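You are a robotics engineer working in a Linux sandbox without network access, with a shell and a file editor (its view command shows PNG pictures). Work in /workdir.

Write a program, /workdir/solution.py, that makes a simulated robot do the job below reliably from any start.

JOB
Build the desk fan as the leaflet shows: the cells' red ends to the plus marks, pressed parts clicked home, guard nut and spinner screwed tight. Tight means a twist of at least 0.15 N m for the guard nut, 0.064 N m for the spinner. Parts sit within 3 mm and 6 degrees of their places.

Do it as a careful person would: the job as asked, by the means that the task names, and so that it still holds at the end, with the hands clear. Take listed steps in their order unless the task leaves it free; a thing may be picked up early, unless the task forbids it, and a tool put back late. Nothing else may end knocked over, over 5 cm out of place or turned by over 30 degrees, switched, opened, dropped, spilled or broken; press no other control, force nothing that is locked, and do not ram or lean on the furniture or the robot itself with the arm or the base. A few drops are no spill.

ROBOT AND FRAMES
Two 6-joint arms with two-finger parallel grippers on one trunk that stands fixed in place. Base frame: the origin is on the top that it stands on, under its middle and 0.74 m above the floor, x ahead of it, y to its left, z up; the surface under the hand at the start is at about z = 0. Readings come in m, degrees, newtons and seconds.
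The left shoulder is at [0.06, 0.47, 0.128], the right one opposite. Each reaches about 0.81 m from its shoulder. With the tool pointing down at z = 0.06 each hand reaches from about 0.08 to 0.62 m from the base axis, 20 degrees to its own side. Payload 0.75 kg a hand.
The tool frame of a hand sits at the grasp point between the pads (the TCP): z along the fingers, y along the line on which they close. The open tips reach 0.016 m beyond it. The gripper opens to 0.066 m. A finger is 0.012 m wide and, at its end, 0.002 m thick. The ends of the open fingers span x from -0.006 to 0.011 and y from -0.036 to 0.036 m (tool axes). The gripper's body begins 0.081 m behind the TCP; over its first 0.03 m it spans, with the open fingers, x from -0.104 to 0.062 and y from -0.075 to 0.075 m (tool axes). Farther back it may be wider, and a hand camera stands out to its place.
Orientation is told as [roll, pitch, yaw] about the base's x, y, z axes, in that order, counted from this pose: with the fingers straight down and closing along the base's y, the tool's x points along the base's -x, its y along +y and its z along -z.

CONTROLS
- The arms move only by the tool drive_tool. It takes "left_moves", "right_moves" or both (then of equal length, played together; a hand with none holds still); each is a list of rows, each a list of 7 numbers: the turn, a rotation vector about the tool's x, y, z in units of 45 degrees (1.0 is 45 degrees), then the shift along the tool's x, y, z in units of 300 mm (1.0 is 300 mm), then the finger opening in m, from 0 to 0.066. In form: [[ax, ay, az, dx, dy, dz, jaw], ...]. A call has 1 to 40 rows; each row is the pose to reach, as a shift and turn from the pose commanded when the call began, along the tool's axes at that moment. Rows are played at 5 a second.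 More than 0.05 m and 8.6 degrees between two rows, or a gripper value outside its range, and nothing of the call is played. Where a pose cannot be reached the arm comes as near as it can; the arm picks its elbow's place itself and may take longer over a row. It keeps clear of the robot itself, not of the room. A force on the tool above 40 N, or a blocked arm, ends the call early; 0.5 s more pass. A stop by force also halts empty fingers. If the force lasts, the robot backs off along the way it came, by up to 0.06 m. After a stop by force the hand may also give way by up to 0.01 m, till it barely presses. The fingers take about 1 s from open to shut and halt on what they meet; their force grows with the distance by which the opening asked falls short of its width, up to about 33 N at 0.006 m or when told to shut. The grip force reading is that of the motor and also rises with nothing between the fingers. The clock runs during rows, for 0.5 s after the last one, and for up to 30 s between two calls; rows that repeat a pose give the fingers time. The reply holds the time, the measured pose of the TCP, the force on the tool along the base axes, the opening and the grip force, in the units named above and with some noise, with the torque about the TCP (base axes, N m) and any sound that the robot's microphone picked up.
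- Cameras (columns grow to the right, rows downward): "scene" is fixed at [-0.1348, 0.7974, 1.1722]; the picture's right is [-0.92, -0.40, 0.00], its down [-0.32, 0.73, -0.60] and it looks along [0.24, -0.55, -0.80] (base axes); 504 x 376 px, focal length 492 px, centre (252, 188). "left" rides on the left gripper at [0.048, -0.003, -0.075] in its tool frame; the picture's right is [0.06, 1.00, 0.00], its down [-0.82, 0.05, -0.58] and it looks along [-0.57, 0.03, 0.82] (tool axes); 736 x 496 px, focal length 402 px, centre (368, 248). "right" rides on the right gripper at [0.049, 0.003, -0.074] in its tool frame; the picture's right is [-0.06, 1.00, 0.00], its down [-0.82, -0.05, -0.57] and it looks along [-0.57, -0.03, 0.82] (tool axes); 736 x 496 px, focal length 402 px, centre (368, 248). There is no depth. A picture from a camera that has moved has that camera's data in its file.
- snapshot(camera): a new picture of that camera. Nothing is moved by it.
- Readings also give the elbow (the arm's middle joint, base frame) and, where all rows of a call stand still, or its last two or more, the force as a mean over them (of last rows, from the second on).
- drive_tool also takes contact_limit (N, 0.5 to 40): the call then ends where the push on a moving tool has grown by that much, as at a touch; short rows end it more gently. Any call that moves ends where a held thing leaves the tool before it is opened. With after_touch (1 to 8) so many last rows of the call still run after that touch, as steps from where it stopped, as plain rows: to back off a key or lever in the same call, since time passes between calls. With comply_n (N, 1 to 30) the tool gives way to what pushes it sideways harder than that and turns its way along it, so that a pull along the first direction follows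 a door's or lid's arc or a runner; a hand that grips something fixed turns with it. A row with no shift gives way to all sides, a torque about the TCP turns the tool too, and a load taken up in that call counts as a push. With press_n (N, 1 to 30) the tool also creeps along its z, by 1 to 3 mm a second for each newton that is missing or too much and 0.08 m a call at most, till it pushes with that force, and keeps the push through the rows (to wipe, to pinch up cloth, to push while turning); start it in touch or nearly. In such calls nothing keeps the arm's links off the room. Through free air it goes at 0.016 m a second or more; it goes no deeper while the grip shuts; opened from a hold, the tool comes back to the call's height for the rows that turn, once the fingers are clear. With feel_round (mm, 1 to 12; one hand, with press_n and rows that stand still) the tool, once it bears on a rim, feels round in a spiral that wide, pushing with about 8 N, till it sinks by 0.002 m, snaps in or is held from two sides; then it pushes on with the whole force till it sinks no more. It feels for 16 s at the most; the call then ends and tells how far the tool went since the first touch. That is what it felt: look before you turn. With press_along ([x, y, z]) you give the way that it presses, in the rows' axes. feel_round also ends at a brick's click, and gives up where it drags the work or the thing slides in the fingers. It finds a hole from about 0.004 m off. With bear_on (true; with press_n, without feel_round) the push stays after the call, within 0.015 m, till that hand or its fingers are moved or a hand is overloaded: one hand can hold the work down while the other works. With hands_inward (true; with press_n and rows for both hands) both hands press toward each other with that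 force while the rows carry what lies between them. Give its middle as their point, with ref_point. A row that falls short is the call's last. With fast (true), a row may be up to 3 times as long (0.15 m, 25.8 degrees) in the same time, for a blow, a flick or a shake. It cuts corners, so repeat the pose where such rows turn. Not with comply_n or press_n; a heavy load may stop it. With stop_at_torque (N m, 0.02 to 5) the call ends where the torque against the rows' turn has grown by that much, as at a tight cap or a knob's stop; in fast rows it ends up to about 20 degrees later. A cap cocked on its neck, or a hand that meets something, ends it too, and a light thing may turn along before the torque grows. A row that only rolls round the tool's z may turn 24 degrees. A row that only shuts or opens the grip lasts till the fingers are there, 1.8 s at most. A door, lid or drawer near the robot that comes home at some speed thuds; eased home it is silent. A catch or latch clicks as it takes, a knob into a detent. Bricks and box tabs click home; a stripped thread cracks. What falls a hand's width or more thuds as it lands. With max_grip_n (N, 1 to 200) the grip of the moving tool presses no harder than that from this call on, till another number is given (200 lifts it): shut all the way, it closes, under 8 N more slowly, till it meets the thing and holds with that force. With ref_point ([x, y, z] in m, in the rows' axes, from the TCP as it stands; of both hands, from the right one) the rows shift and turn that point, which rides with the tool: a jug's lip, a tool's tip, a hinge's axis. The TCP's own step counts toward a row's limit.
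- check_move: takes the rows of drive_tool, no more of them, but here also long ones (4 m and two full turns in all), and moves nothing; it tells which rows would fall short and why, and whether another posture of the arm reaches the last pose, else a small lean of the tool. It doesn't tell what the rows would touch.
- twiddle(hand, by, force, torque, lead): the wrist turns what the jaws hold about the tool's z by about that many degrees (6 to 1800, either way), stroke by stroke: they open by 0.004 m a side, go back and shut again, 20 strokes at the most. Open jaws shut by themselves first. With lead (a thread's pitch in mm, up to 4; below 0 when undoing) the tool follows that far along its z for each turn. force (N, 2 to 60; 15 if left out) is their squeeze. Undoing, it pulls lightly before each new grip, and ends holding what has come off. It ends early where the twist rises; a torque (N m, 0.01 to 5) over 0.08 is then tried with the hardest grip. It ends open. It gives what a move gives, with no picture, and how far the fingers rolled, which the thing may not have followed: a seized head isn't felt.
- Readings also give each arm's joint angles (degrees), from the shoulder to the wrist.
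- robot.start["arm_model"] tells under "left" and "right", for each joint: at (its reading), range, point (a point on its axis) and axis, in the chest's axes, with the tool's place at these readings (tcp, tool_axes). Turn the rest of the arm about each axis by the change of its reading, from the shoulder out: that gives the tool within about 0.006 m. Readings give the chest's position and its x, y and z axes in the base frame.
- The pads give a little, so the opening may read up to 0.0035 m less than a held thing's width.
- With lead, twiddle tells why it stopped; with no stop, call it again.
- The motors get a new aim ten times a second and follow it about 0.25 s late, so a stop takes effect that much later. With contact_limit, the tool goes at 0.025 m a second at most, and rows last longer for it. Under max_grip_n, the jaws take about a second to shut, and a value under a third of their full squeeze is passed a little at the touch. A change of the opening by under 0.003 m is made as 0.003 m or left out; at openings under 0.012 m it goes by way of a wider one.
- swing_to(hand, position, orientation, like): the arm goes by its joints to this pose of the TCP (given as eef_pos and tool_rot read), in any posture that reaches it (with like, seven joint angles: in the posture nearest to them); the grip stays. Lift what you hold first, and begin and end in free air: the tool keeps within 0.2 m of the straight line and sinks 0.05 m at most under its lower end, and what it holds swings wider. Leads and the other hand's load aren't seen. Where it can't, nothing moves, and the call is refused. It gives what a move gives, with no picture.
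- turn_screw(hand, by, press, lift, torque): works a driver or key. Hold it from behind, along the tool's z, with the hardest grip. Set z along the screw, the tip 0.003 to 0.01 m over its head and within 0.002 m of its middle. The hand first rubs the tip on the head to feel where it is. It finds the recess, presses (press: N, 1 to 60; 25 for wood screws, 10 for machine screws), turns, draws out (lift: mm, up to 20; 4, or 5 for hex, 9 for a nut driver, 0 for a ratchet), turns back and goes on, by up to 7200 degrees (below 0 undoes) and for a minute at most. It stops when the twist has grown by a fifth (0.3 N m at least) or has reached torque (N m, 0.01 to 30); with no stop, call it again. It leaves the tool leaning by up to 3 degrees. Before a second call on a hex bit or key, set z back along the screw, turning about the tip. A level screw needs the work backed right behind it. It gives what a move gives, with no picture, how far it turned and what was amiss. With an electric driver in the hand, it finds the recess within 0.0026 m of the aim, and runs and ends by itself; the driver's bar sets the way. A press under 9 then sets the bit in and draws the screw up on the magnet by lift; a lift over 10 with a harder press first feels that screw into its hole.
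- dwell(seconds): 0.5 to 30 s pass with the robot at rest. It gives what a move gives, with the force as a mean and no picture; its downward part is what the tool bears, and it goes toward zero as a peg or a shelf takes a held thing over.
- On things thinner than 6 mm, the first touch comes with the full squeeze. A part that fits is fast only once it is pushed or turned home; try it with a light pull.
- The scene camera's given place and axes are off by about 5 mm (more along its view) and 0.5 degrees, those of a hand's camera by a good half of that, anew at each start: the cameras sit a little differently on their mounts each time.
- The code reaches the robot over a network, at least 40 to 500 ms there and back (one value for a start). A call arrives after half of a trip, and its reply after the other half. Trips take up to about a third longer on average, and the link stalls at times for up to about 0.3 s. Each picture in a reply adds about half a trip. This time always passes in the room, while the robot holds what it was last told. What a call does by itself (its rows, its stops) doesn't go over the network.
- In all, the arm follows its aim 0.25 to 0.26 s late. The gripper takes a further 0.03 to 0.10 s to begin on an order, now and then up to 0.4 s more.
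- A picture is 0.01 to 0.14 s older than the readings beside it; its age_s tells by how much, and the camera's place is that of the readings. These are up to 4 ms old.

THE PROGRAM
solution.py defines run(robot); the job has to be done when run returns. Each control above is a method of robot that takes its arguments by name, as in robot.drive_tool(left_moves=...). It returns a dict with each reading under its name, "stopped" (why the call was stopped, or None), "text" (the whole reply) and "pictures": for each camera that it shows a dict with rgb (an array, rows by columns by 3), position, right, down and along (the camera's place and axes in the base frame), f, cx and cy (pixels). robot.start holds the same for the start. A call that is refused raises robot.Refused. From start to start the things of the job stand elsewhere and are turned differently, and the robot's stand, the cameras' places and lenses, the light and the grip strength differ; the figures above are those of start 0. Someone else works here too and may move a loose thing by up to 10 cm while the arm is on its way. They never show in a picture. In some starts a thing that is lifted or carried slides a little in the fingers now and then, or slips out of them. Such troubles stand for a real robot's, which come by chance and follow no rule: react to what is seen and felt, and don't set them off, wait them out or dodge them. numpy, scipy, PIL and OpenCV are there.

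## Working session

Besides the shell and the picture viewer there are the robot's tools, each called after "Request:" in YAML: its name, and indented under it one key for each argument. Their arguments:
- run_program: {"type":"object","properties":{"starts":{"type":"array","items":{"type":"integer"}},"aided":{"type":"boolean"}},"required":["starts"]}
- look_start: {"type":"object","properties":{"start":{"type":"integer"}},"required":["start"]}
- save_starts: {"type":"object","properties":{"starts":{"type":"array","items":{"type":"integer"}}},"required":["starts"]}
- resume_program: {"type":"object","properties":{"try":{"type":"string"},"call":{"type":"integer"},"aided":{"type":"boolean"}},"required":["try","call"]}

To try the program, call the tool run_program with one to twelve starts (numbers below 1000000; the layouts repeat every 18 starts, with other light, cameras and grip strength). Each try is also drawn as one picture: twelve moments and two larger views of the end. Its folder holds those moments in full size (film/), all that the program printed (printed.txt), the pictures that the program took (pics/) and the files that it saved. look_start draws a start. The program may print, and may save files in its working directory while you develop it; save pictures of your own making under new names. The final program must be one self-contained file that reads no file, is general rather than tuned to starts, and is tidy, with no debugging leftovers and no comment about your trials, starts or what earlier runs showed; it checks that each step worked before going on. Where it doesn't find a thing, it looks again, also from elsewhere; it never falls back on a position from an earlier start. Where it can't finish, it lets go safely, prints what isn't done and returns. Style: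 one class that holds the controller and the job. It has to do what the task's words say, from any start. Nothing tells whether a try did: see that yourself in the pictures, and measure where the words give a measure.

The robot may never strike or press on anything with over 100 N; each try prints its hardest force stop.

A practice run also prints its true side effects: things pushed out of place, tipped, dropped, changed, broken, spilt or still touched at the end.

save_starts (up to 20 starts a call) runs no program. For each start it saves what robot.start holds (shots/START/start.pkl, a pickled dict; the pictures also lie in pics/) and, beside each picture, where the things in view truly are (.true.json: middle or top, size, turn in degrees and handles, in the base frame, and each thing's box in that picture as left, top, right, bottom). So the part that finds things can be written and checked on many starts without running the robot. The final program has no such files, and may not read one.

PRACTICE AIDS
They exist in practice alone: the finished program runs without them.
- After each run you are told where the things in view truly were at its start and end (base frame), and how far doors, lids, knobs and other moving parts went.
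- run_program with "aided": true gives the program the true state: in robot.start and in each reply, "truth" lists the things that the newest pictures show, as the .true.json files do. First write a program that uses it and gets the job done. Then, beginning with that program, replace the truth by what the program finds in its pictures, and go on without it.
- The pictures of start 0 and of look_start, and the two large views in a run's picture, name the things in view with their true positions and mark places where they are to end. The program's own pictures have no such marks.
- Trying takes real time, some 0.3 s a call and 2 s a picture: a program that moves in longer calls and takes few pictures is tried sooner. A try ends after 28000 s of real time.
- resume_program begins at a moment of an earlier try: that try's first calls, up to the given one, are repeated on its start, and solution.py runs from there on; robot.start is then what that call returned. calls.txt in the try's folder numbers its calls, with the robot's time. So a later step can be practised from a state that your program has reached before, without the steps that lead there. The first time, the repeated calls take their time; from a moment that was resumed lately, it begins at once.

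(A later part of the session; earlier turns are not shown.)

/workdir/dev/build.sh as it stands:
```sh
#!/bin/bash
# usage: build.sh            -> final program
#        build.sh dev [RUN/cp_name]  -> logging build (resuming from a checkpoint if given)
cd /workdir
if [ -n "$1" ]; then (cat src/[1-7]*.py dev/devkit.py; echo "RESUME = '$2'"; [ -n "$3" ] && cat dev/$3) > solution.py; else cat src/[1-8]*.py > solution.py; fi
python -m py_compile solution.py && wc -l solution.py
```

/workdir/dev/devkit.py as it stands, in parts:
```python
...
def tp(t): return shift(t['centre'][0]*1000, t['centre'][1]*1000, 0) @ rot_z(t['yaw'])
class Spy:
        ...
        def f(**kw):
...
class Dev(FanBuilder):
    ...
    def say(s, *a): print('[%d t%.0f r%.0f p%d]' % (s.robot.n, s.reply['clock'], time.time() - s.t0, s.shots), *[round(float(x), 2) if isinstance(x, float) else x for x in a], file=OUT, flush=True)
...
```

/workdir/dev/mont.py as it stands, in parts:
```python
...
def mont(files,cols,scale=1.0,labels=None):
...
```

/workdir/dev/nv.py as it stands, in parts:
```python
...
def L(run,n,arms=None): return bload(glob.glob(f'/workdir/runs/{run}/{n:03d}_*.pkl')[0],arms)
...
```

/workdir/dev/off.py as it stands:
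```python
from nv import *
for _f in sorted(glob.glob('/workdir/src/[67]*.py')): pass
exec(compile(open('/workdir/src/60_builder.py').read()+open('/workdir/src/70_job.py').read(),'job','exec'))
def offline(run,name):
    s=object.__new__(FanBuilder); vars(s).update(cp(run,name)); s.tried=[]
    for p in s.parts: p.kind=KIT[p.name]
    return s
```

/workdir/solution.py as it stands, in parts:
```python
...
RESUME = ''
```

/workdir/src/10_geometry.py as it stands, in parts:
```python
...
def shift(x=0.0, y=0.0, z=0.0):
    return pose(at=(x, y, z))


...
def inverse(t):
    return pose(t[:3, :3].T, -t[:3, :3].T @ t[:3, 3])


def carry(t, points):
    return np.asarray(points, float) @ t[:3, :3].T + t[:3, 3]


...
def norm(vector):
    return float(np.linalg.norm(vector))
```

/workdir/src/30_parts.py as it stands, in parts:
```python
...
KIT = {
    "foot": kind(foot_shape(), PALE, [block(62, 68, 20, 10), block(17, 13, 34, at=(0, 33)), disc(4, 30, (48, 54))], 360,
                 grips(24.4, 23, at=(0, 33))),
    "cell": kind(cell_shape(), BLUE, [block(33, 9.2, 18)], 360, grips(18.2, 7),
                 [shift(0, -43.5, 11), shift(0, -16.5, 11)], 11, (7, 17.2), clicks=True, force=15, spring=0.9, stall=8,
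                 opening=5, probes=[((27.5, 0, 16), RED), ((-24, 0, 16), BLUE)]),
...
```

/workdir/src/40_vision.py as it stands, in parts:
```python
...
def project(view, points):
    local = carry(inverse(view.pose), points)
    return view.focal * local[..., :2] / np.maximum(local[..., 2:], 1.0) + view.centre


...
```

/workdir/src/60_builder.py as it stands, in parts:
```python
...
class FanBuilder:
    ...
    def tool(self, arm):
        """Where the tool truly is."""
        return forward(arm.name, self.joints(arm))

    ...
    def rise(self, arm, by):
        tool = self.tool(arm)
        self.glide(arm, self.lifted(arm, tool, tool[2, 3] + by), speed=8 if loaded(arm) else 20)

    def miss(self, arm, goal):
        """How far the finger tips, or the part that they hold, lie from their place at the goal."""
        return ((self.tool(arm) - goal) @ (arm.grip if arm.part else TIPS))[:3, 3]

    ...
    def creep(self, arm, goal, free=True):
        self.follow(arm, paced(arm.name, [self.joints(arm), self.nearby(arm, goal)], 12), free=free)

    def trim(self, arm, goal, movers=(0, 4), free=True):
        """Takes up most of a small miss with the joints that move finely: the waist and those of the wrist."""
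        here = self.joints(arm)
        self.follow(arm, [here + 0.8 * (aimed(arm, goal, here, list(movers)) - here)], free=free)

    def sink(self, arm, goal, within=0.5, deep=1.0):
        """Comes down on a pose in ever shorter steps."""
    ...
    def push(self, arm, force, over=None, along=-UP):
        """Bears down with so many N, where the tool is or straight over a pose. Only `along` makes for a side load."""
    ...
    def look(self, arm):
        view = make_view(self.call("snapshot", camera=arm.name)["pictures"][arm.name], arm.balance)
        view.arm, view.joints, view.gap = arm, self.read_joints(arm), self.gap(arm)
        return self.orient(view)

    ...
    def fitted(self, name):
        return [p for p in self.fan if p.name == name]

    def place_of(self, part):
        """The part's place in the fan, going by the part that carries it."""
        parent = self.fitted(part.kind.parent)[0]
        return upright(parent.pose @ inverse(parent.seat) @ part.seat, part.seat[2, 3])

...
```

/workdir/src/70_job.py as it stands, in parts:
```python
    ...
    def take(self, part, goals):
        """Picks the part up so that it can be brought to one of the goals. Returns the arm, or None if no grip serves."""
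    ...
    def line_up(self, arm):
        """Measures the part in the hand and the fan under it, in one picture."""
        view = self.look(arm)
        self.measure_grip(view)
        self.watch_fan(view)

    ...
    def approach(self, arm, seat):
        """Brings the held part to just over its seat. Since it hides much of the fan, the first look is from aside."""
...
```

```bash
cd /workdir/runs; for d in 030_*; do echo "== $d"; awk '/===== cell0/,/===== lid0/' $d/dev.txt | grep -E "push|snap|SETBACK|=====|held.* -?[0-9]{2}\.|truth" | cut -c1-190 | head -32; done
```

```text
== 030_start271
[94 t216 r373 p30] ===== cell0
[110 t237 r389 p33]   held 0.80 203 [ 1.  -0.   0.3  0.1  0.1  0. ] gap 16.5
[114 t243 r396 p35]   held 0.75 204 [ 0.  -0.1  0.  -0.1  0.1 -0.1] gap 16.5
[127 t259 r416 p36]   held 0.70 203 [ 0.   0.   0.   0.   0.1 -0.1] gap 16.5
[138 t274 r434 p36]   push r 3 [-1.8 -2.5 16.6] F [3. 9. 4.] 17.4(2.8) t(0.8) 17.4(2.0) t(0.8) 18.9(1.2) t(0.0)
[139 t276 r435 p36]   push r 3 [-1.7 -2.3 13.7] F [2. 7. 4.] 
[140 t278 r437 p36]   push r 3 [-1.6 -2.4 12.3] F [1. 3. 3.] 
[141 t279 r439 p36]   push r 7 [ 22.8 -11.1   6.5] F [-11. -24.  -1.] 
[142 t281 r440 p36]   push r 7 [ 23.4 -10.3   6.2] F [ 5. 16. 17.] 
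[143 t283 r442 p36]   push r 11 [ 27.  -11.1   6.3] F [-10.  -8.  11.] 
[144 t284 r443 p36]   push r 15 [ 40.6 -14.9   4.7] F [ 1. 19. 21.] 
[145 t286 r446 p36]   push r 15 [ 40.9 -14.9   4.8] F [ 1. 19. 20.] 
[146 t286 r447 p37]   held 0.80 202 [-2.1  0.  -0.9  0.1 -4.4 -0.2] gap 16.5
   SETBACK the cell does not go in
[151 t296 r456 p38]   held 0.79 201 [-0.   0.1 -0.1 -0.  -0.1  0.1] gap 16.5
[171 t321 r478 p42]   held 0.81 202 [ 1.2  0.  -0.  -0.   0.1 -0.1] gap 16.3
[175 t327 r486 p44]   held 0.70 202 [ 0.1 -0.   0.  -0.   0.1 -0.1] gap 16.3
[178 t330 r489 p45]   held 0.71 203 [ 0.  -0.1  0.   0.   0.1 -0.1] gap 16.3
[202 t362 r528 p45]   push r 3 [-0.6 -0.3  1.9] F [ 5. 11. 10.] 10.9(0.6) 6.9(0.4) 4.6(0.7) t(2.6) 2.7(0.8) t(1.0) 2.1(0.4) t(1.3) 2.2(0.4) t(1.1) 2.2(0.3) t(1.0) 3.6(1.2)
[203 t364 r530 p45]   push r 3 [-0.5 -0.3  1.9] F [ 6. 16. 14.] 
[204 t366 r532 p45]   push r 7 [ 0.3 -0.8  1.2] F [-10.   5.  12.] 
[205 t367 r533 p45]   push r 11 [ 8.5 -3.7 -3.3] F [-8. 22. 16.] 
   #206 drive_tool {'heard': 'snap'}
[206 t369 r536 p45]   push r 11 [ 9.  -3.  -4.8] F [-9. 20. 18.] 
[209 t374 r541 p45]   truth foot [0.247, 0.037] -180.0 [('cell', 2, -44, 39, 0)]
[209 t374 r541 p45] ===== cell1
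[227 t402 r564 p48]   held 0.84 199 [-0.2  0.   0.4  0.   0.1 -0.1] gap 16.5
[231 t410 r574 p50]   held 0.80 200 [-0.1  0.   0.  -0.1  0.1  0.1] gap 16.5
[234 t413 r578 p51]   held 0.86 200 [-0.6  0.2  1.6 -0.1 -1.2  0.1] gap 16.5
[251 t437 r605 p51]   push l 3 [-0.1  0.1  2.3] F [-4.  8.  4.] 10.2(1.5) t(1.4) 8.0(1.1) 6.1(1.2) t(1.1) 3.9(0.1) t(1.0) 3.2(0.3) t(0.8) 3.3(0.3) t(0.7) 3.1(0.1) t(0.7)
[252 t438 r606 p51]   push l 7 [ 0.4  1.5 -1.7] F [-13.   2.   6.] 
   #253 drive_tool {'heard': 'snap'}
== 030_start275
[104 t249 r372 p30] ===== cell0
[117 t274 r389 p33]   held 0.85 203 [-0.1  0.   0.1 -0.   0.1  0.1] gap 16.3
[121 t281 r397 p35]   held 0.71 203 [-0.1  0.   0.  -0.1  0.  -0.3] gap 16.3
[125 t286 r403 p36]   held 0.71 202 [ 0.1 -0.   0.   0.   0.2 -0.1] gap 16.3
[143 t313 r431 p36]   push l 3 [ 0.3 -0.   3.9] F [ 3. -6. 13.] 9.5(0.7) t(0.8) 7.9(0.6) 6.0(0.2) t(1.1) 5.5(0.1) t(1.0) 4.4(0.3) t(1.2) 4.0(0.3) t(1.2) 3.9(0.2) t(1.1) 3.9(0.2) t(1.1)
[144 t315 r433 p36]   push l 7 [ 0.8 -0.2  3.8] F [-10.  -3.  11.] 
[145 t317 r435 p36]   push l 11 [1.3 0.2 3. ] F [-15.  -5.  14.] 
[146 t318 r437 p36]   push l 15 [5.9 1.8 0.2] F [-17. -11.  16.] 
[147 t320 r439 p36]   push l 15 [ 7.2  1.7 -1.1] F [-13. -13.  18.] 
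[148 t320 r441 p37]   held 0.85 154 [ -4.6  -0.1  -3.7  -2.2 -11.6   0.1] gap 16.5
   SETBACK the cell does not go in
[153 t330 r452 p38]   held 0.83 154 [-0.1  0.  -0.1  0.  -0.2  0. ] gap 16.5
[172 t357 r475 p42]   held 0.77 203 [0.4 0.  0.3 0.  0.1 0. ] gap 16.5
   SETBACK the fan had moved
[184 t390 r511 p46]   held 0.79 202 [-0.1  0.  -0.   0.   0.  -0. ] gap 16.5
[204 t423 r541 p50]   held 0.79 199 [-0.8  0.  -0.1  0.   0.1  0. ] gap 16.5
[208 t429 r550 p52]   held 0.82 201 [-0.6  0.1  1.4 -0.1 -0.8  0.1] gap 16.5
[211 t433 r555 p53]   held 0.83 201 [-0.   0.1  0.   0.  -0.  -0.1] gap 16.5
[226 t455 r578 p53]   push l 3 [-0.2 -0.5  3.2] F [ 2. -3.  7.] 10.3(1.3) 8.3(1.5) 7.2(1.2) 6.8(1.0) 5.3(0.7) 4.4(0.5) 4.1(0.4) 3.7(0.6) 3.3(0.6) 3.3(0.6) 3.3(0.6) 3.2(0.7)
   #227 drive_tool {'heard': 'snap'}
[227 t457 r580 p53]   push l 7 [7.7 4.8 2.2] F [-2. -8.  9.] 
[230 t462 r586 p53]   truth foot [0.221, 0.119] -154.0 [('cell', 0, -42, 40, -1)]
[230 t462 r586 p53] ===== cell1
   SETBACK the left arm was held up on its way
   SETBACK the left arm was held up on its way
[278 t520 r633 p58]   held 0.97 157 [-0.8  0.1 -1.1 -0.  -0.1  0.1] gap 16.5
   SETBACK the fan had moved
[288 t546 r663 p61]   held 0.98 158 [-0.1  0.  -0.  -0.1 -0.1  0.1] gap 16.5
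[307 t577 r690 p65]   held 0.82 202 [-0.2 -0.  -0.2  0.   0.1  0.1] gap 16.5
[311 t584 r697 p67]   held 0.70 202 [-0.   0.   0.  -0.1 -0.1 -0.3] gap 16.5
[315 t589 r705 p68]   held 0.70 204 [-0.  -0.1  0.1 -0.1  0.2 -0.2] gap 16.5
   #330 drive_tool {'heard': 'snap'}
== 030_start277
[118 t250 r416 p35] ===== cell0
   SETBACK the cell is not where it was
[144 t296 r449 p41]   held 0.84 205 [-0.5 -0.1  1.2  0.1 -0.   0. ] gap 16.5
[148 t303 r458 p43]   held 0.76 205 [-0.2  0.1  0.   0.1  0.   0. ] gap 16.5
[153 t309 r465 p44]   held 0.78 205 [ 0.  -0.   0.   0.   0.1 -0.1] gap 16.5
[172 t336 r492 p44]   push l 3 [-0.3  0.   4.4] F [ 1. -1.  6.] 9.1(0.7) 6.1(0.3) 5.3(0.3) t(0.8) 4.3(0.5) t(0.7) 4.3(0.4) t(0.7) 4.3(0.3) 4.3(0.4) t(0.6)
[173 t337 r495 p44]   push l 7 [0.3 1.  2.4] F [-7. -9.  9.] 
[174 t339 r497 p44]   push l 7 [0.4 1.1 1.3] F [-8. -7. 11.] 
   #175 drive_tool {'heard': 'snap'}
[175 t341 r499 p44]   push l 11 [ 1.1  1.2 -0.6] F [-14.  -5.  13.] 
[178 t346 r505 p44]   truth foot [0.251, 0.04] 180.0 [('cell', 1, -44, 41, -1)]
[178 t346 r505 p44] ===== cell1
[191 t364 r522 p47]   held 0.79 205 [ 1.   0.1 -0.9 -0.   0.1 -0.1] gap 16.5
[195 t372 r532 p49]   held 0.77 204 [-0.  -0.1  0.   0.1 -0.   0.1] gap 16.5
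[199 t377 r538 p50]   held 0.78 205 [-0.  -0.1  0.1  0.1  0.1 -0.1] gap 16.5
[216 t400 r564 p50]   push l 3 [ 0.1 -0.   4.6] F [-1.  3.  4.] 10.5(0.8) t(0.2) 7.3(0.2) t(0.7) 6.4(0.5) t(1.0) 4.9(0.4) t(1.0) 4.9(0.3) t(1.0) 4.6(0.2) t(1.0) 4.4(0.3) t(0.9)
[217 t402 r566 p50]   push l 7 [0.7 1.  2.5] F [-9. -5. 10.] 
[218 t404 r568 p50]   push l 7 [0.8 0.9 2.1] F [-7. -6. 11.] 
   #219 drive_tool {'heard': 'snap'}
[219 t406 r570 p50]   push l 11 [ 2.4  1.5 -0.3] F [-14.  -8.  14.] 
[222 t411 r575 p50]   truth foot [0.252, 0.041] 179.0 [('cell', 0, -17, 38, 0), ('cell', 1, -44, 19, 0)]
[222 t411 r575 p50] ===== lid0
== 030_start278
[96 t213 r369 p30] ===== cell0
[108 t229 r384 p33]   held 0.84 203 [ 0.3 -0.1  0.3 -0.1  0.1 -0.1] gap 16.5
[112 t234 r391 p35]   held 0.69 205 [-0.8 -0.1  3.4  0.1  0.6 -0.1] gap 16.5
[121 t245 r403 p36]   held 0.70 205 [ 0. -0.  0.  0.  0.  0.] gap 16.5
[133 t260 r419 p36]   push r 3 [-0.5 -0.2  4.1] F [ 4. 10.  6.] 10.4(1.2) 5.1(0.6) 5.3(1.2) t(0.9) 4.5(0.7) t(0.4) 4.9(0.7)
[134 t262 r421 p36]   push r 7 [ 1.9 -0.6  3.2] F [-17. -17.   4.] 
[135 t264 r422 p36]   push r 11 [ 5.2 -1.5  1.7] F [-23. -19.   7.] 
   #136 drive_tool {'heard': 'snap'}
[136 t265 r424 p36]   push r 11 [ 6.4 -1.4 -2.5] F [-4. 32. 16.] 
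[139 t270 r428 p36]   truth foot [0.253, 0.033] 180.0 [('cell', 0, -44, 41, 0)]
[139 t270 r428 p36] ===== cell1
[153 t292 r445 p39]   held 0.97 154 [ -1.4   0.    1.7   0.1 -26.   -0.1] gap 16.5
   SETBACK the cell has tipped in the fingers
   SETBACK the cell has tipped in the fingers
   SETBACK the cell has tipped in the fingers
   SETBACK the cell has tipped in the fingers
   SETBACK the cell has tipped in the fingers
   SETBACK the cell has tipped in the fingers
   SETBACK the cell has tipped in the fingers
   SETBACK the cell has tipped in the fingers
[159 t302 r453 p39]   truth foot [0.257, 0.033] 178.0 [('cell', 0, -43, 19, 1)]
[161 t307 r460 p40]   held 0.86 200 [ -0.6  -0.    1.1   0.1 -15.3  -0.4] gap 16.5
== 030_start279
[93 t214 r381 p30] ===== cell0
[114 t246 r405 p33]   held 0.84 201 [-0.   0.  -1.2 -0.   0.  -0.2] gap 16.5
[118 t252 r412 p35]   held 0.86 200 [-0.1 -0.   0.1 -0.1  0.  -0. ] gap 16.5
[122 t256 r418 p36]   held 0.85 201 [ 0.   0.1  0.1 -0.1  0.1  0.1] gap 16.5
[146 t287 r450 p36]   push l 3 [-0.6 -0.2  4.3] F [ 1. -4.  7.] 12.1(1.3) t(0.8) 10.9(2.0) t(1.2) 8.8(0.8) 6.8(1.9) t(0.5) 6.4(1.5) t(0.5) 5.4(1.2) t(0.9) 5.1(1.2) t(0.5) 4.8(0.9) t(0.6) 4.7
   #147 drive_tool {'heard': 'snap'}
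[147 t289 r451 p36]   push l 7 [2.5 2.2 0.6] F [-7. -8. 10.] 
[150 t295 r456 p36]   truth foot [0.236, 0.038] 180.0 [('cell', 0, -43, 41, 0)]
[150 t295 r456 p36] ===== cell1
[164 t313 r470 p39]   held 0.89 200 [ 0.1  0.  -1.2 -0.   0.1 -0. ] gap 16.5
[168 t320 r477 p41]   held 0.85 200 [-0.1  0.   0.  -0.1  0.   0.1] gap 16.5
[174 t327 r486 p42]   held 0.80 200 [ 0.   0.   0.1 -0.1  0.1  0. ] gap 16.5
[198 t359 r523 p42]   push l 3 [-0.4 -0.1  1.7] F [ 3. -6.  8.] 9.2(2.7) t(1.6) 6.5(0.8) 5.6(0.8) t(0.7) 4.6(0.7) 4.3(0.8) t(0.6) 3.8(0.7) t(0.8) 3.6(0.7) t(0.9) 3.4(0.6) t(0.8) 3.1(0.7) 3.1
   #199 drive_tool {'heard': 'snap'}
[199 t360 r525 p42]   push l 7 [0.1 0.1 0. ] F [-8. -9. 13.] 
[202 t366 r532 p42]   truth foot [0.238, 0.04] 179.0 [('cell', 1, -17, 37, 0), ('cell', 0, -44, 20, 0)]
[202 t366 r532 p42] ===== lid0
== 030_start281
[76 t187 r343 p25] ===== cell0
[93 t214 r363 p28]   held 0.87 205 [-0.3  0.   0.3  0.   0.1 -0.1] gap 16.7
[97 t220 r371 p30]   held 0.77 202 [-0.1 -0.   0.1 -0.1  0.   0. ] gap 16.7
[99 t222 r373 p31]   held 0.76 202 [ 0.  -0.   0.1 -0.1  0.1 -0.1] gap 16.7
[131 t264 r419 p31]   push l 3 [0.2 0.9 4.8] F [-8. 21.  2.] 10.8(0.8) t(0.2) 14.2(1.7) t(1.2) 10.7(0.5) 14.0(2.2) t(0.4) 7.3(0.2) t(0.3) 5.4(0.7) t(0.9) 5.0(0.4) t(0.8) 5.1(0.3) 4.5(0.4) 4.
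[132 t265 r420 p31]   push l 7 [-0.9  0.3  3.2] F [ 17. -14.  12.] 
[133 t267 r422 p31]   push l 7 [-2.6  0.2  2.6] F [ 3. 22.  4.] 
[134 t269 r424 p31]   push l 11 [-4.   0.2  1.8] F [20. -9. 15.] 
[135 t270 r426 p31]   push l 15 [-20.6  -2.2  -0.5] F [14. 11. 14.] 
[136 t272 r428 p31]   push l 15 [-23.   -2.2  -3.3] F [18. -8. 17.] 
[137 t274 r429 p31]   push l 15 [-23.4  -2.1  -3.7] F [ 8. 24. 15.] 
[138 t274 r432 p32]   held 0.88 154 [ -5.7  -0.1  -6.6   4.8 -15.6   1.4] gap 16.7
   SETBACK the cell does not go in
[143 t284 r443 p33]   held 0.94 155 [ 0.2 -0.1 -1.5 -0.1  1.6 -0.4] gap 16.7
[164 t311 r467 p37]   held 0.89 204 [-0.3 -0.   0.2  0.   0.1 -0. ] gap 16.7
[168 t317 r475 p39]   held 0.77 205 [ 0.   0.   0.  -0.1 -0.1  0. ] gap 16.7
[176 t326 r485 p40]   held 0.76 205 [-0.1 -0.   0.  -0.1 -0.1 -0. ] gap 16.7
[200 t358 r523 p40]   push l 3 [-0.5  1.9 11.3] F [-2.  4.  1.] 8.5(0.3) 8.8(1.5) t(1.5) 6.9(1.2) 4.9(1.4) t(0.2) 4.8(2.3) t(0.1) 5.2(1.9) t(1.1) 8.0(1.7) t(1.5)
[201 t360 r525 p40]   push l 3 [-0.1  1.9  7.4] F [ 1. -5.  4.] 
[202 t361 r528 p40]   push l 3 [-0.4  2.5  4.2] F [  5. -20.  13.] 
[203 t363 r530 p40]   push l 3 [-0.4  2.5  4.1] F [-2.  5.  8.] 
[204 t365 r531 p40]   push l 7 [-7.3  0.8  2.9] F [ 15. -18.  16.] 
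[205 t366 r533 p40]   push l 11 [-7.5  0.9  2.8] F [10. 18. 10.] 
[206 t368 r535 p40]   push l 15 [-16.4   1.5  -4.1] F [ 22. -13.  17.] 
[207 t368 r538 p41]   held 0.83 155 [ -8.4   0.2  -7.3  -3.3 -21.1  -0.5] gap 16.7
   SETBACK the cell does not go in
[212 t378 r548 p42]   held 0.95 152 [ 0.5 -0.  -2.1  0.   2.6 -0.3] gap 16.7
[241 t421 r583 p46]   held 0.84 199 [-0.5  0.1  0.7  0.   0.1  0.1] gap 16.7
   SETBACK the fan had moved
[251 t448 r609 p49]   held 0.84 199 [ 0.   0.   0.   0.   0.1 -0.1] gap 16.7
[282 t497 r644 p53]   held 0.85 200 [ 0.1 -0.   0.1  0.   0.1  0.2] gap 16.7
[286 t503 r652 p55]   held 0.79 201 [ 0.   0.   0.1 -0.1 -0.  -0.1] gap 16.7
== 030_start283
[98 t220 r378 p30] ===== cell0
[113 t245 r395 p33]   held 0.86 201 [ 0.1 -0.  -0.  -0.  -0.   0.2] gap 16.5
[117 t254 r406 p35]   held 0.83 204 [-0.   0.1  0.  -0.  -0.   0.2] gap 16.5
[124 t262 r415 p36]   held 0.81 204 [ 0.  -0.   0.  -0.   0.1 -0. ] gap 16.5
[149 t294 r444 p36]   push r 3 [-0.8 -0.   2.4] F [ -9. -22.  -2.] 11.4(1.0) 7.2(0.9) 8.4(0.5) 9.5(1.4) t(0.2) 8.2(1.0) t(0.8) 6.2(1.8) t(1.3) 10.5(1.1) t(0.9) 3.9(0.5) 3.7(0.5) 3.1(0.7) 3.3
[150 t295 r446 p36]   push r 7 [ 2.2 -1.6 -0.2] F [-13.  -8.   6.] 
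[151 t297 r447 p36]   push r 7 [ 2.1 -1.7 -0.2] F [-18. -21.   4.] 
   #152 drive_tool {'heard': 'snap'}
[152 t299 r448 p36]   push r 11 [17.8 -6.  -3.4] F [-10.   6.  11.] 
[155 t303 r452 p36]   truth foot [0.237, 0.042] -180.0 [('cell', 1, -43, 38, 1)]
[155 t303 r452 p36] ===== cell1
[168 t321 r467 p39]   held 0.81 200 [-0.5 -0.  -0.4  0.   0.2 -0.1] gap 16.5
   SETBACK the fan had moved
[178 t343 r492 p42]   held 0.83 200 [-0.   0.  -0.   0.   0.1  0. ] gap 16.5
[197 t365 r516 p46]   held 0.83 200 [ 0.4  0.   0.1  0.   0.1 -0.2] gap 16.5
[201 t372 r525 p48]   held 0.86 201 [-0.1 -0.   0.1 -0.1  0.   0. ] gap 16.5
[205 t376 r530 p49]   held 0.83 199 [ 0.   0.1  0.1 -0.1  0.1  0.1] gap 16.5
[220 t395 r549 p49]   push l 3 [-0.5  0.1  2.6] F [ 1. -6.  8.] 9.6(0.8) 6.5(1.9) t(1.2) 5.1(0.9) t(0.5) 4.7(0.7) 3.9(0.4) 3.9(0.5) 3.8(0.4) 3.6(0.5)
   #221 drive_tool {'heard': 'snap'}
[221 t397 r551 p49]   push l 7 [ 0.2  0.5 -0.7] F [ -6. -12.  13.] 
[224 t401 r556 p49]   truth foot [0.25, 0.036] 176.0 [('cell', 0, -44, 19, 1), ('cell', 1, -16, 40, 0)]
[224 t401 r556 p49] ===== lid0
== 030_start286
[162 t375 r482 p44] ===== cell0
[176 t401 r503 p47]   held 0.83 200 [ 0.3 -0.1  0.1  0.   0.2  0.4] gap 16.6
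[180 t407 r510 p49]   held 0.81 201 [-0.1 -0.   0.1 -0.1  0.1  0. ] gap 16.6
[188 t418 r523 p50]   held 0.77 202 [ 0.  -0.   0.1 -0.1  0.2  0. ] gap 16.6
[205 t443 r556 p50]   push l 3 [-0.8  0.1  1.1] F [ 2. -6.  8.] 10.2(1.0) t(0.9) 7.4(1.3) 5.6(0.6) 4.8(0.8) 4.5(0.9) 4.4(0.9) 2.3(1.0) 2.2(1.1) 1.9(1.1) 1.9(1.1)
   #206 drive_tool {'heard': 'snap'}
[206 t445 r558 p50]   push l 7 [-0.2  1.1 -0.7] F [ -9. -10.  17.] 
[209 t451 r564 p50]   truth foot [0.224, 0.028] -180.0 [('cell', 0, -44, 39, 0)]
[209 t451 r564 p50] ===== cell1
[220 t467 r578 p53]   held 0.83 203 [-0.2  0.   0.5  0.   0.   0.1] gap 16.6
[224 t476 r587 p55]   held 0.76 203 [-0.1 -0.   0.1 -0.1  0.1 -0. ] gap 16.6
[232 t486 r600 p56]   held 0.80 195 [-0.8 -0.   1.5 -0.1 -1.2  0. ] gap 16.6
[251 t515 r630 p56]   push l 3 [-0.4 -0.1  3.4] F [-0.  4.  4.] 13.3(1.3) t(1.3) 10.9(0.6) t(0.7) 8.6(0.8) t(1.6) 7.2(0.1) t(0.9) 4.4(0.6) 4.0(0.9) t(0.6) 4.1(0.5) 4.1(0.5)
[252 t516 r631 p56]   push l 7 [0.1 1.  1.4] F [ -7. -10.  12.] 
[253 t518 r633 p56]   push l 7 [0.2 1.1 0.5] F [-8. -9. 10.] 
   #254 drive_tool {'heard': 'snap'}
[254 t520 r635 p56]   push l 11 [ 0.3  1.1 -1.5] F [-18.  -1.  13.] 
[257 t526 r640 p56]   truth foot [0.224, 0.029] -180.0 [('cell', 1, -16, 41, 0), ('cell', 0, -44, 19, 0)]
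[257 t526 r640 p56] ===== lid0
```

```bash
cd /workdir/runs; for d in 029_*; do echo "== $d"; awk '/===== cell0/,/===== lid0/' $d/dev.txt | grep -E "push|snap|SETBACK|===== cell|press" | cut -c1-170 | sed -E 's/ t[0-9]+ r[0-9]+//; s/ t\([0-9.]+\)//g' | head -22; done
```

```text
== 029_start252
[69 p25] ===== cell0
[102 p31]   push r 4 [ 0.3 -2.2 11.5] F [ -4. -12.   0.] 15.7(2.7)
[103 p31]   push r 7 [ 0.5 -1.6  4.7] F [ 7. 18.  9.] 
   #104 drive_tool {'heard': 'snap'}
[104 p31]   push r 11 [ 0.2 -0.4 -1.1] F [ 8. 21. 11.] 
[107 p31] ===== cell1
[148 p37]   push l 4 [-0.6 -0.5  4.1] F [-1. -2. 10.] 8.8(1.8) 6.2(1.2) 5.3(0.9)
[149 p37]   push l 7 [-0.5 -0.2  3.7] F [ 3. -5. 13.] 
[150 p37]   push l 11 [-0.7 -0.   2.8] F [ 4. -8. 20.] 
[151 p37]   push l 15 [-0.8 -0.   2.3] F [ 0.  0. 20.] 
[152 p37]   push l 19 [-0.7  0.1  1.4] F [ 5. -9. 22.] 
[153 p37]   push l 23 [-0.8  0.1 -0.5] F [  5. -11.  25.] 
[154 p37]   push l 27 [-1.1  0.2 -2.6] F [ 3. -9. 26.] 
   SETBACK the cell sits askew
[218 p53]   push l 4 [0.7 0.1 4.2] F [0. 1. 7.] 7.9(0.3) 6.1(0.2) 5.3(0.9)
[219 p53]   push l 7 [0.4 0.3 2. ] F [ 4. -6. 10.] 
   #220 drive_tool {'heard': 'snap'}
[220 p53]   push l 11 [ 0.4  0.8 -0.4] F [ 4. -4. 11.] 
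== 029_start253
[92 p30] ===== cell0
   SETBACK the cell is not where it was
[127 p39]   push r 4 [-0.5 -2.3  7.5] F [ -3. -11.   1.] 13.8(0.7)
[128 p39]   push r 7 [ 0.7 -2.1  3.8] F [ -3. -12.   6.] 
[129 p39]   push r 11 [ 0.9 -1.3  1.4] F [ 8. 20. 18.] 
[130 p39]   push r 15 [ 0.8 -1.3  0.9] F [ 0. -3. 18.] 
[131 p39]   push r 19 [ 0.8 -1.  -0.1] F [ 6.  9. 23.] 
[132 p39]   push r 23 [ 0.4 -1.3 -2.2] F [ 5. 11. 25.] 
[133 p39]   push r 27 [ 0.1 -1.1 -6.6] F [ 7. 16. 27.] 
   SETBACK the cell sits askew
   SETBACK the cell slipped out of the fingers
   SETBACK the cell is not where it was
   SETBACK the cell is not where it was
   SETBACK the cell is not where it was
   SETBACK the cell is not where it was
   SETBACK the cell is not where it was
== 029_start258
[74 p25] ===== cell0
[102 p31]   push l 4 [-0.4 -0.4  5.5] F [ 3. -2.  7.] 7.6(0.0) 7.1(0.3) 6.2(0.6)
[103 p31]   push l 7 [-0.4  0.5  3.8] F [4. 1. 7.] 
   #104 drive_tool {'heard': 'snap'}
[104 p31]   push l 11 [-1.1  0.3  1.3] F [ 8. -9. 12.] 
[107 p31] ===== cell1
[135 p37]   push l 4 [-0.6 -0.7  5.4] F [ 2. -3.  8.] 7.9(0.5) 6.9(0.5) 6.1(1.2)
[136 p37]   push l 7 [-0.5 -0.1  2.8] F [ 1. -5.  9.] 
   #137 drive_tool {'heard': 'snap'}
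[137 p37]   push l 11 [-0.6 -0.1  0.8] F [  5. -11.  18.] 
== 029_start260
[94 p30] ===== cell0
   SETBACK the cell cannot reach its place as it is held
[153 p41]   push r 4 [-0.2 -0.1  0.8] F [ 7. 17.  8.] 10.6(1.8) 4.8(0.2) 3.2(0.6)
   #154 drive_tool {'heard': 'snap'}
[154 p41]   push r 7 [-0.2 -0.5 -1.1] F [ 2.  7. 10.] 
[157 p41] ===== cell1
   SETBACK the cell has tipped in the fingers
   SETBACK the cell has tipped in the fingers
   SETBACK the left hand does not get to its place
   SETBACK the left arm was held up on its way
   SETBACK the left arm was held up on its way
   SETBACK the left arm was held up on its way
   SETBACK the left arm was held up on its way
   SETBACK the left arm was held up on its way
   SETBACK the left arm was held up on its way
   SETBACK the left arm was held up on its way
   SETBACK the left arm was held up on its way
== 029_start261
[99 p29] ===== cell0
[138 p35]   push l 4 [-0.4 -1.1  5.6] F [-1.  1.  7.] 9.9(2.1) 7.5(1.6) 5.9(1.5)
[139 p35]   push l 7 [-0.5 -0.7  5.4] F [ 3. -6. 14.] 
[140 p35]   push l 11 [-0.5 -0.4  4.7] F [-0.  0. 15.] 
   SETBACK the cell does not go in
[192 p44]   push l 4 [-0.6 -0.9  6.1] F [-2.  2.  7.] 8.6(1.3) 6.6(1.4) 6.3(1.3)
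[193 p44]   push l 7 [-0.8 -0.5  5. ] F [ 3. -7. 13.] 
[194 p44]   push l 11 [-0.6 -0.4  4. ] F [ 3. -8. 17.] 
   SETBACK the cell does not go in
[247 p53]   push l 4 [ 0.6 -0.6  4.2] F [ 1. -2.  9.] 7.9(2.1) 5.3(1.5) 4.4(0.8)
[248 p53]   push l 7 [0.5 0.1 1.7] F [ 2. -5. 10.] 
   #249 drive_tool {'heard': 'snap'}
[249 p53]   push l 11 [ 0.6  0.3 -0.2] F [ 2. -4. 13.] 
[252 p53] ===== cell1
[285 p59]   push l 4 [ 0.1 -0.2  2.5] F [ 3. -5.  9.] 7.0(1.9) 5.0(0.9) 3.8(0.7)
[286 p59]   push l 7 [0.3 0.3 0. ] F [ 2. -4. 10.] 
   #287 drive_tool {'heard': 'snap'}
[287 p59]   push l 11 [ 0.4  0.1 -2.1] F [ 5. -9. 18.] 
== 029_start263
== 029_start264
[137 p37] ===== cell0
[169 p43]   push l 4 [-0.3  0.4  3.7] F [ 3. -9. 10.] 8.9(0.7) 6.1(0.7) 4.4(0.5)
[170 p43]   push l 7 [-0.3  0.9  2. ] F [ 4. -9. 10.] 
   #171 drive_tool {'heard': 'snap'}
[171 p43]   push l 11 [-0.4  0.7 -1. ] F [  5. -10.  10.] 
[174 p43] ===== cell1
[210 p49]   push l 4 [0.5 0.5 2.8] F [ 4. -8.  8.] 7.6(0.6) 5.7(0.4) 4.5(0.1)
[211 p49]   push l 7 [0.2 0.7 1.5] F [ 4. -7. 10.] 
   #212 drive_tool {'heard': 'snap'}
[212 p49]   push l 11 [ 0.4  0.9 -1.1] F [  6. -12.  14.] 
== 029_start266
[93 p30] ===== cell0
[122 p36]   push l 4 [ 0.7 -0.   3.4] F [ 5. -8.  9.] 7.7(1.2) 6.5(0.6) 4.7(1.2)
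[123 p36]   push l 7 [0.7 0.3 2. ] F [ 4. -7. 10.] 
   #124 drive_tool {'heard': 'snap'}
[124 p36]   push l 11 [0.4 0.5 0.2] F [ 4. -6. 14.] 
[127 p36] ===== cell1
[159 p42]   push r 4 [0.1 0.  3.6] F [-0. -7.  2.] 9.2(0.6) 6.5(0.5) 6.1(0.3)
   #160 drive_tool {'heard': 'snap'}
[160 p42]   push r 7 [ 0.1 -0.7  1.4] F [ 1. -0.  8.] 
== 029_start269
[91 p30] ===== cell0
[125 p36]   push l 4 [-0.3 -0.3  3.5] F [ 4. -6.  9.] 6.5(0.1) 5.3(0.6) 4.3(0.7)
[126 p36]   push l 7 [-0.5  0.   1.6] F [ 5. -8. 10.] 
   #127 drive_tool {'heard': 'snap'}
[127 p36]   push l 11 [-0.6 -0.  -0.6] F [  3. -10.  14.] 
[130 p36] ===== cell1
[167 p42]   push l 4 [-0.7  0.1  3. ] F [ 2. -6. 10.] 7.9(1.1) 5.8(1.1) 4.4(0.9)
   #168 drive_tool {'heard': 'snap'}
[168 p42]   push l 7 [-0.9  0.7  0.6] F [ 3. -7.  9.] 
```

```bash
cd /workdir/dev; cat t65.py; cat t60.py; grep -h "site " ../runs/029_*/dev.txt | cut -c1-80; ls ../runs/030_start279 | sed -n 22,45p | tr '\n' ' '
```

```text
from nv import *
ims=[];names=[]
for a in sys.argv[2:]:
    run,n=a.split(':'); v=L(run,int(n)); ims.append(cv2.resize(np.ascontiguousarray(v.raw[:,:,::-1]),None,fx=0.7,fy=0.7,interpolation=cv2.INTER_AREA)); names.append(run[-3:]+' '+v.name)
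cv2.imwrite('/workdir/dev/m1.png',mont(ims,int(sys.argv[1]),1,names))
from off import *
import re
rows=[]
for d in sorted(glob.glob('/workdir/runs/02[89]_*')):
    lines=open(d+'/dev.txt').read().split('\n'); tag=None
    for i,l in enumerate(lines):
        m=re.search(r'===== (\S+)',l)
        if m: tag=m.group(1)
        m=re.search(r'p(\d+)\]   push ([lr]) 4 \[ *(\S+) +(\S+) +(\S+) *\]',l)
        if m and tag.startswith('cell'):
            n=int(m.group(1)); miss=np.array([float(m.group(k)) for k in (3,4,5)]); j=i
            ok=False; last=miss
            while 'push' in lines[j] or 'heard' in lines[j]:
                ok|='snap' in lines[j]; j+=1
            v=L(d.split('/')[-1],n); s=offline(d.split('/')[-1],tag)
            arm=v.arm; P=[SimpleNamespace(name=p[0],kind=KIT[p[0]],pose=p[2],seat=p[3],rise=p[4],f=p[1]) for p in v.d['parts']]
            s.fan=sorted([p for p in P if p.f=='fitted'],key=lambda p:p.name!='foot'); arm.part=SimpleNamespace(kind=KIT['cell'],name='cell')
            s.orient(v); f=s.measure_grip(v); s.sight_fan(v)
            rel=inverse(s.fan[0].pose)@v.tool@arm.grip
            T=v.d['truth']; ft=[t for t in T if t['name']=='weighted foot'][0]
            c=max([t for t in T if t['name']=='long cell'],key=lambda t:t['centre'][2]); tr=carry(inverse(tpose(ft)),1000*np.array(c['centre']))
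            cam=np.sign(carry(inverse(s.fan[0].pose),v.pose[:3,3])[0]-rel[0,3])
            mid=carry(rel,(-0.5,0,9))
            print(d[-3:],n,arm.name[0],'ok ' if ok else 'JAM','cam%+d'%cam,'err',tr-mid,'tilt',c['tilt'],c['foot_top_z'],'aim x %.1f'%(s.fan[0].pose[:3,:3].T@miss)[0],'h %.1f'%miss[2],'grip',(inverse(TIPS)@arm.grip)[:3,3],'%.1f'%(180-tilt_of(arm.grip)),'%.2f'%f.share, 'bel tilt',twist_of(rel)[3:])
[28 t66 r223 p12] site [270.   0.] 180.0 []
[28 t61 r228 p12] site [240.   5.] 180.0 ['lid']
[28 t62 r240 p12] site [270.   5.] 180.0 []
[28 t58 r225 p12] site [250.   5.] 180.0 ['cell']
[28 t61 r235 p12] site [240.   5.] 180.0 ['lid']
[28 t59 r228 p12] site [230. -10.] 0.0 []
[28 t63 r218 p12] site [240.  10.] 180.0 ['pod', 'cell']
[28 t56 r259 p12] site [230.  15.] 180.0 ['spinner']
[28 t54 r218 p12] site [240.   5.] 180.0 ['lid']
022_l_place_foot.pkl 023_l_place_foot.pkl 024_l_place_foot.pkl 025_l_place_foot.pkl 026_l_place_foot.pkl 027_r_place_foot.pkl 028_r_place_foot.pkl 029_r_place_foot.pkl 030_r_place_foot.pkl 031_l_cell0.pkl 032_l_cell0.pkl 033_l_cell0.pkl 034_l_cell0.pkl 035_l_cell0.pkl 036_l_cell0.pkl 037_l_cell1.pkl 038_l_cell1.pkl 039_l_cell1.pkl 040_l_cell1.pkl 041_l_cell1.pkl 042_l_cell1.pkl 043_l_lid0.pkl 044_l_lid0.pkl 045_l_lid0.pkl 
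```

```bash
cd /workdir/dev; cat > t71.py <<'E'
from nv import *
ims=[];names=[]
for n in (23,24,25,26,36,42):
    v=L('030_start279',n); foot=[p for p in v.d['parts'] if p[0]=='foot'][0][2]
    c=project(v,carry(foot,(0,-30,15))).astype(int); h=115 if n<30 else 190
    im=np.pad(v.raw,((300,300),(300,300),(0,0)))[c[1]+300-int(h*.75):c[1]+300+int(h*.75),c[0]+300-h:c[0]+300+h]
    ims.append(cv2.resize(np.ascontiguousarray(im[:,:,::-1]),(600,450),interpolation=cv2.INTER_CUBIC)); names.append(v.name)
cv2.imwrite('/workdir/dev/m1.png',mont(ims,3,1,names))
E
OMP_NUM_THREADS=1 python t71.py
```

```text
(no output)
```

View /workdir/dev/m1.png

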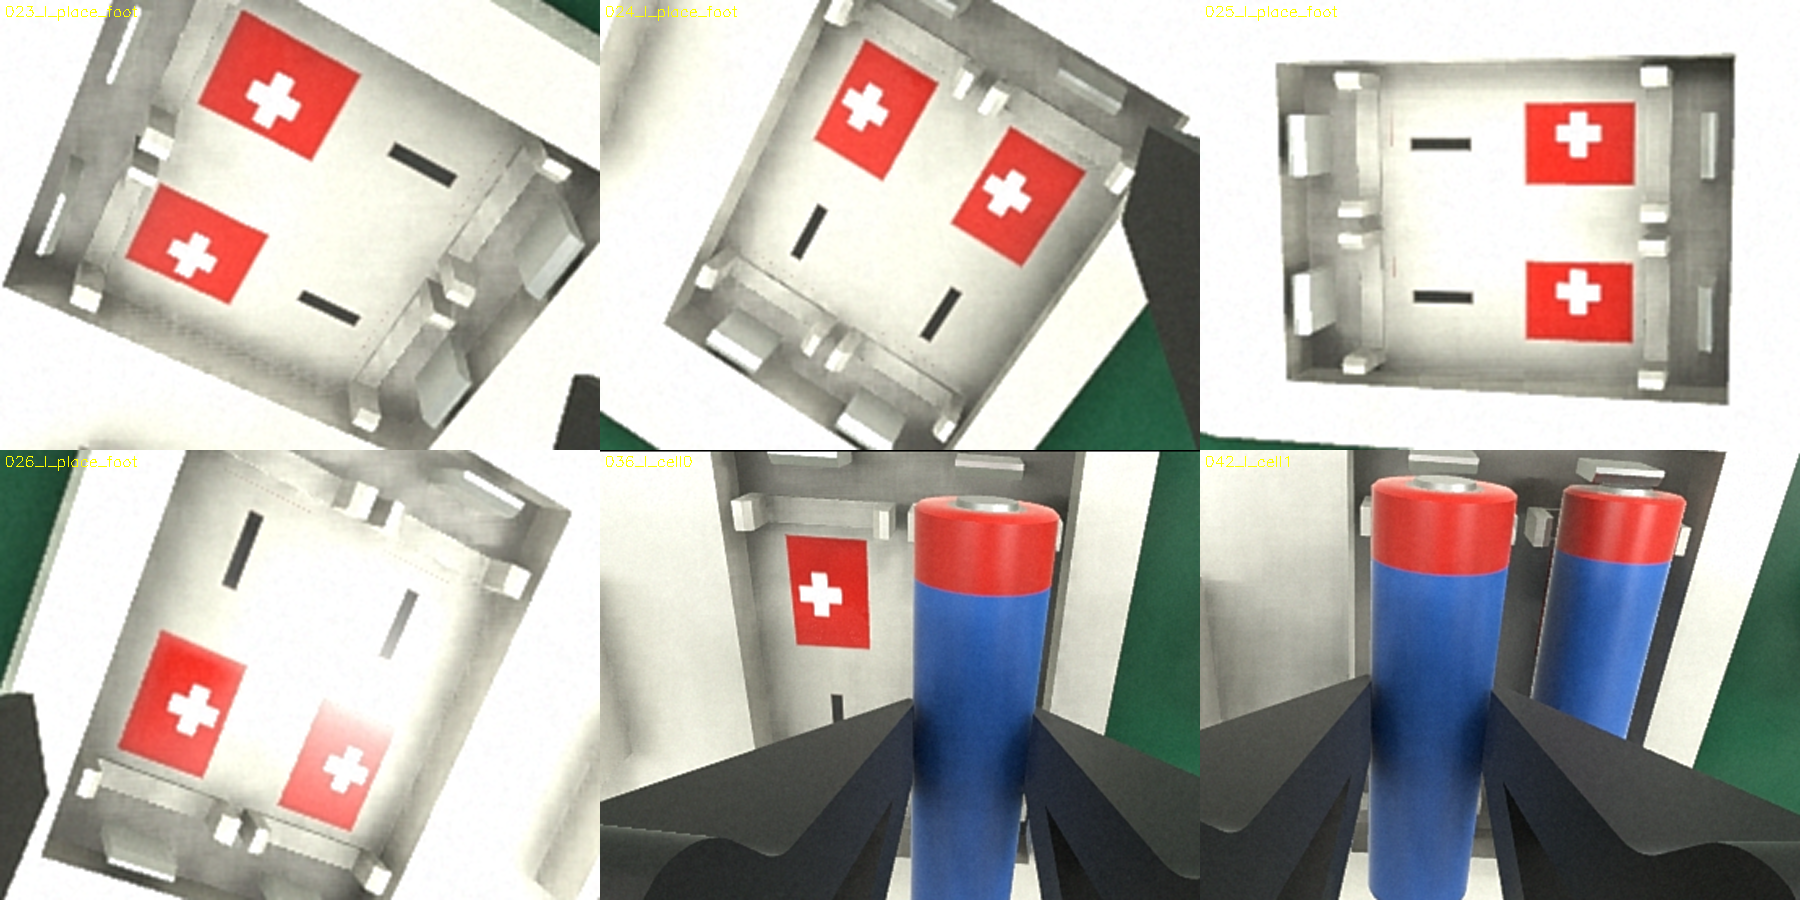

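```bash
cd /workdir/dev; OMP_NUM_THREADS=1 python t60.py 2>&1 | cut -c1-170; cat > x10.py <<'E'
def run(robot):
    s = Dev(robot, RESUME); s.tried = []
    seat = KIT['cell'].seats[len(s.fitted('cell'))]; goal = s.fan[0].pose @ seat
    part = min((p for p in s.parts if p.name == 'cell' and all(p is not q for q in s.fan)), key=lambda p: norm((p.pose - goal)[:2, 3]))
    arm = s.take(part, [goal]); s.approach(arm, seat)
    for dx, dy in [(x, 0) for x in (-3.5, -2.5, -1.5, -0.5, 0.5, 1.5, 2.5, 3.5, 4.5)] + [(0.5, 2), (0.5, -2)]:
        def at(up): return s.place_of(part) @ shift(dx, dy, up) @ inverse(arm.grip)
        def rel(): return (inverse(s.place_of(part)) @ s.tool(arm) @ arm.grip)[:3, 3]
        s.sink(arm, at(18), within=1, deep=2); s.line_up(arm); s.sink(arm, at(13), within=0.3)
        trail = []; lowest, stalls, clicks = 99, 0, s.clicks
        while stalls < 2 and s.clicks == clicks and rel()[2] > 1.5:
            g = at(rel()[2] - 2.5); s.creep(arm, g, free=False); trail.append('%.1f(%.1f,%.1f|%.0f)' % (rel()[2], *rel()[:2], s.reply[arm.name + '_ft_force'][2]))
            if norm(s.miss(arm, g)[:2]) > 0.5: s.trim(arm, g, free=False)
            lowest, stalls = (rel()[2], 0) if rel()[2] < lowest - 0.4 else (lowest, stalls + 1)
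        v = s.look(arm); T = v.truth; ft = [t for t in T if t['name'] == 'weighted foot'][0]
        c = max([t for t in T if t['name'] == 'long cell'], key=lambda t: t['centre'][2])
        s.say('PROBE', dx, dy, ' '.join(trail), 'truth', carry(inverse(tp(ft)), 1000 * np.array(c['centre'])), ft['centre'], ft['yaw'])
        if s.clicks > clicks: break
        s.push(arm, 0); s.rise(arm, 22)
    s.say('END')
E
cd ..; dev/build.sh dev 030_start279/cp_cell0 x10.py
```

```text
226 40 r ok  cam+1 err [-0.13 -0.94  1.54] tilt 1 [0.027, 0.046] aim x -0.4 h 3.9 grip [-0.97  0.08  9.48] 1.4 0.87 bel tilt [ 0.05 -0.01  0.37]
226 45 l ok  cam-1 err [ 0.79  0.49 -0.15] tilt 3 [0.027, 0.047] aim x -0.3 h 6.4 grip [-0.56  0.01  6.79] 0.5 0.65 bel tilt [-0.05 -0.29  0.19]
229 35 l JAM cam-1 err [ 0.19  0.63 -0.07] tilt 2 [0.028, 0.047] aim x -1.0 h 7.1 grip [ 0.86 -0.11  6.69] 1.5 0.75 bel tilt [ 0.21 -0.06  0.39]
229 42 l ok  cam+1 err [ 1.63 -0.05  1.61] tilt 2 [0.029, 0.049] aim x -0.5 h 5.1 grip [2.63 0.12 6.1 ] 1.6 0.79 bel tilt [0.02 0.03 0.18]
229 47 l ok  cam+1 err [ 0.6  -0.33 -0.04] tilt 1 [0.027, 0.046] aim x 0.3 h 5.9 grip [0.37 0.03 7.64] 0.3 0.80 bel tilt [0.27 0.25 0.03]
231 37 l ok  cam-1 err [ 1.12  0.27 -0.03] tilt 1 [0.027, 0.046] aim x -0.7 h 3.9 grip [-0.24 -0.07  7.47] 0.7 0.74 bel tilt [ 0.16 -0.02  0.47]
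231 42 l ok  cam+1 err [ 1.09 -0.15  1.16] tilt 0 [0.029, 0.047] aim x -0.4 h 4.6 grip [-0.6   0.28  8.02] 1.0 0.80 bel tilt [ 0.05  1.23 -0.39]
239 35 l ok  cam-1 err [ 0.61 -0.14  0.01] tilt 1 [0.029, 0.047] aim x -0.4 h 5.0 grip [-0.26 -0.04  8.13] 0.6 0.75 bel tilt [0.25 0.07 0.32]
239 42 l ok  cam-1 err [ 0.36 -0.13 -0.31] tilt 1 [0.027, 0.046] aim x -0.0 h 4.7 grip [-4.25  0.22  7.21] 31.5 0.92 bel tilt [-0.37 -0.3  -0.01]
241 46 l ok  cam-1 err [ 0.73 -0.83 -0.47] tilt 1 [0.029, 0.048] aim x -0.6 h 6.5 grip [-0.34  0.01  9.14] 0.8 0.80 bel tilt [-0.18 -0.31  0.29]
241 51 l JAM cam-1 err [ 0.47 -0.04 -0.02] tilt 2 [0.027, 0.046] aim x -0.7 h 7.2 grip [ 0.2  -0.02  6.16] 0.8 0.80 bel tilt [-0.2  -0.2   0.15]
252 31 r ok  cam-1 err [0.47 0.29 0.01] tilt 0 [0.029, 0.047] aim x -0.3 h 11.5 grip [-0.07  0.16  6.81] 0.5 0.69 bel tilt [-0.21  0.08  0.33]
252 37 l JAM cam+1 err [-0.36  0.81 -0.53] tilt 0 [0.028, 0.046] aim x 0.6 h 4.1 grip [-0.37  0.03  7.38] 0.4 0.78 bel tilt [ 0.05 -0.2  -0.07]
252 53 l ok  cam-1 err [ 0.32 -0.08 -0.02] tilt 23 [0.026, 0.049] aim x -0.7 h 4.2 grip [-0.64  0.08  7.59] 0.5 0.75 bel tilt [-0.31  0.08 -0.23]
253 39 r JAM cam-1 err [ 0.5  -0.63  0.13] tilt 42 [0.027, 0.052] aim x 0.5 h 7.5 grip [ 0.17 -0.09  8.49] 0.2 0.66 bel tilt [-0.21 -0.1   0.34]
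258 31 l ok  cam-1 err [ 0.67 -0.05 -0.61] tilt 0 [0.026, 0.044] aim x 0.4 h 5.5 grip [-2.05 -0.08  6.3 ] 19.8 0.96 bel tilt [-0.43 -0.16  0.08]
258 37 l ok  cam+1 err [ 0.09 -0.6   0.43] tilt 0 [0.028, 0.046] aim x 0.6 h 5.4 grip [-0.61  0.19  8.82] 0.4 0.79 bel tilt [-0.17 -0.01 -0.33]
260 41 r ok  cam+1 err [ 0.53 -0.66  0.95] tilt 1 [0.031, 0.049] aim x 0.2 h 0.8 grip [-0.62  0.07  8.9 ] 0.9 0.85 bel tilt [ 0.21 -0.24 -0.07]
261 35 l JAM cam+1 err [-0.38 -0.05 -0.28] tilt 1 [0.029, 0.047] aim x 0.4 h 5.6 grip [-0.8  0.1  6.3] 0.1 0.79 bel tilt [ 0.1  -0.4   0.16]
261 44 l JAM cam+1 err [ 0.07  0.29 -0.52] tilt 2 [0.028, 0.046] aim x 0.6 h 6.1 grip [-0.95  0.13  6.09] 0.1 0.78 bel tilt [ 0.11 -0.39  0.02]
261 53 l ok  cam-1 err [0.87 0.23 0.16] tilt 0 [0.029, 0.047] aim x -0.6 h 4.2 grip [ 0.36 -0.06  6.84] 0.1 0.73 bel tilt [-0.41 -0.04 -0.37]
261 59 l ok  cam+1 err [ 0.55 -0.34  0.7 ] tilt 0 [0.027, 0.045] aim x -0.1 h 2.5 grip [-0.97  0.26  7.45] 1.2 0.82 bel tilt [ 0.11  0.96 -0.12]
264 43 l ok  cam+1 err [ 1.16 -0.49  0.17] tilt 1 [0.029, 0.047] aim x 0.3 h 3.7 grip [1.06 0.04 7.79] 0.5 0.79 bel tilt [-0.24 -0.22 -0.2 ]
264 49 l ok  cam-1 err [ 0.18  0.06 -0.35] tilt 2 [0.029, 0.047] aim x -0.5 h 2.8 grip [ 0.31 -0.2   8.42] 0.1 0.72 bel tilt [-0.03  0.26  0.03]
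266 36 l ok  cam-1 err [ 0.12 -0.02 -0.23] tilt 1 [0.029, 0.047] aim x -0.7 h 3.4 grip [-0.22 -0.04  7.13] 0.1 0.77 bel tilt [-0.18  0.31  0.26]
266 42 r ok  cam-1 err [ 0.94 -0.31  0.22] tilt 0 [0.028, 0.046] aim x -0.1 h 3.6 grip [ 0.64 -0.1   7.62] 0.1 0.72 bel tilt [-0.18  0.27  0.03]
269 36 l ok  cam+1 err [-0.21 -0.05 -0.07] tilt 3 [0.029, 0.049] aim x 0.3 h 3.5 grip [0.06 0.15 8.61] 0.2 0.88 bel tilt [-0.17  0.26 -0.19]
269 42 l ok  cam+1 err [-0.17 -0.75 -0.32] tilt 1 [0.028, 0.046] aim x 0.7 h 3.0 grip [-0.21  0.08  9.45] 0.4 0.84 bel tilt [-0.57  0.05  0.08]
2285 solution.py
```

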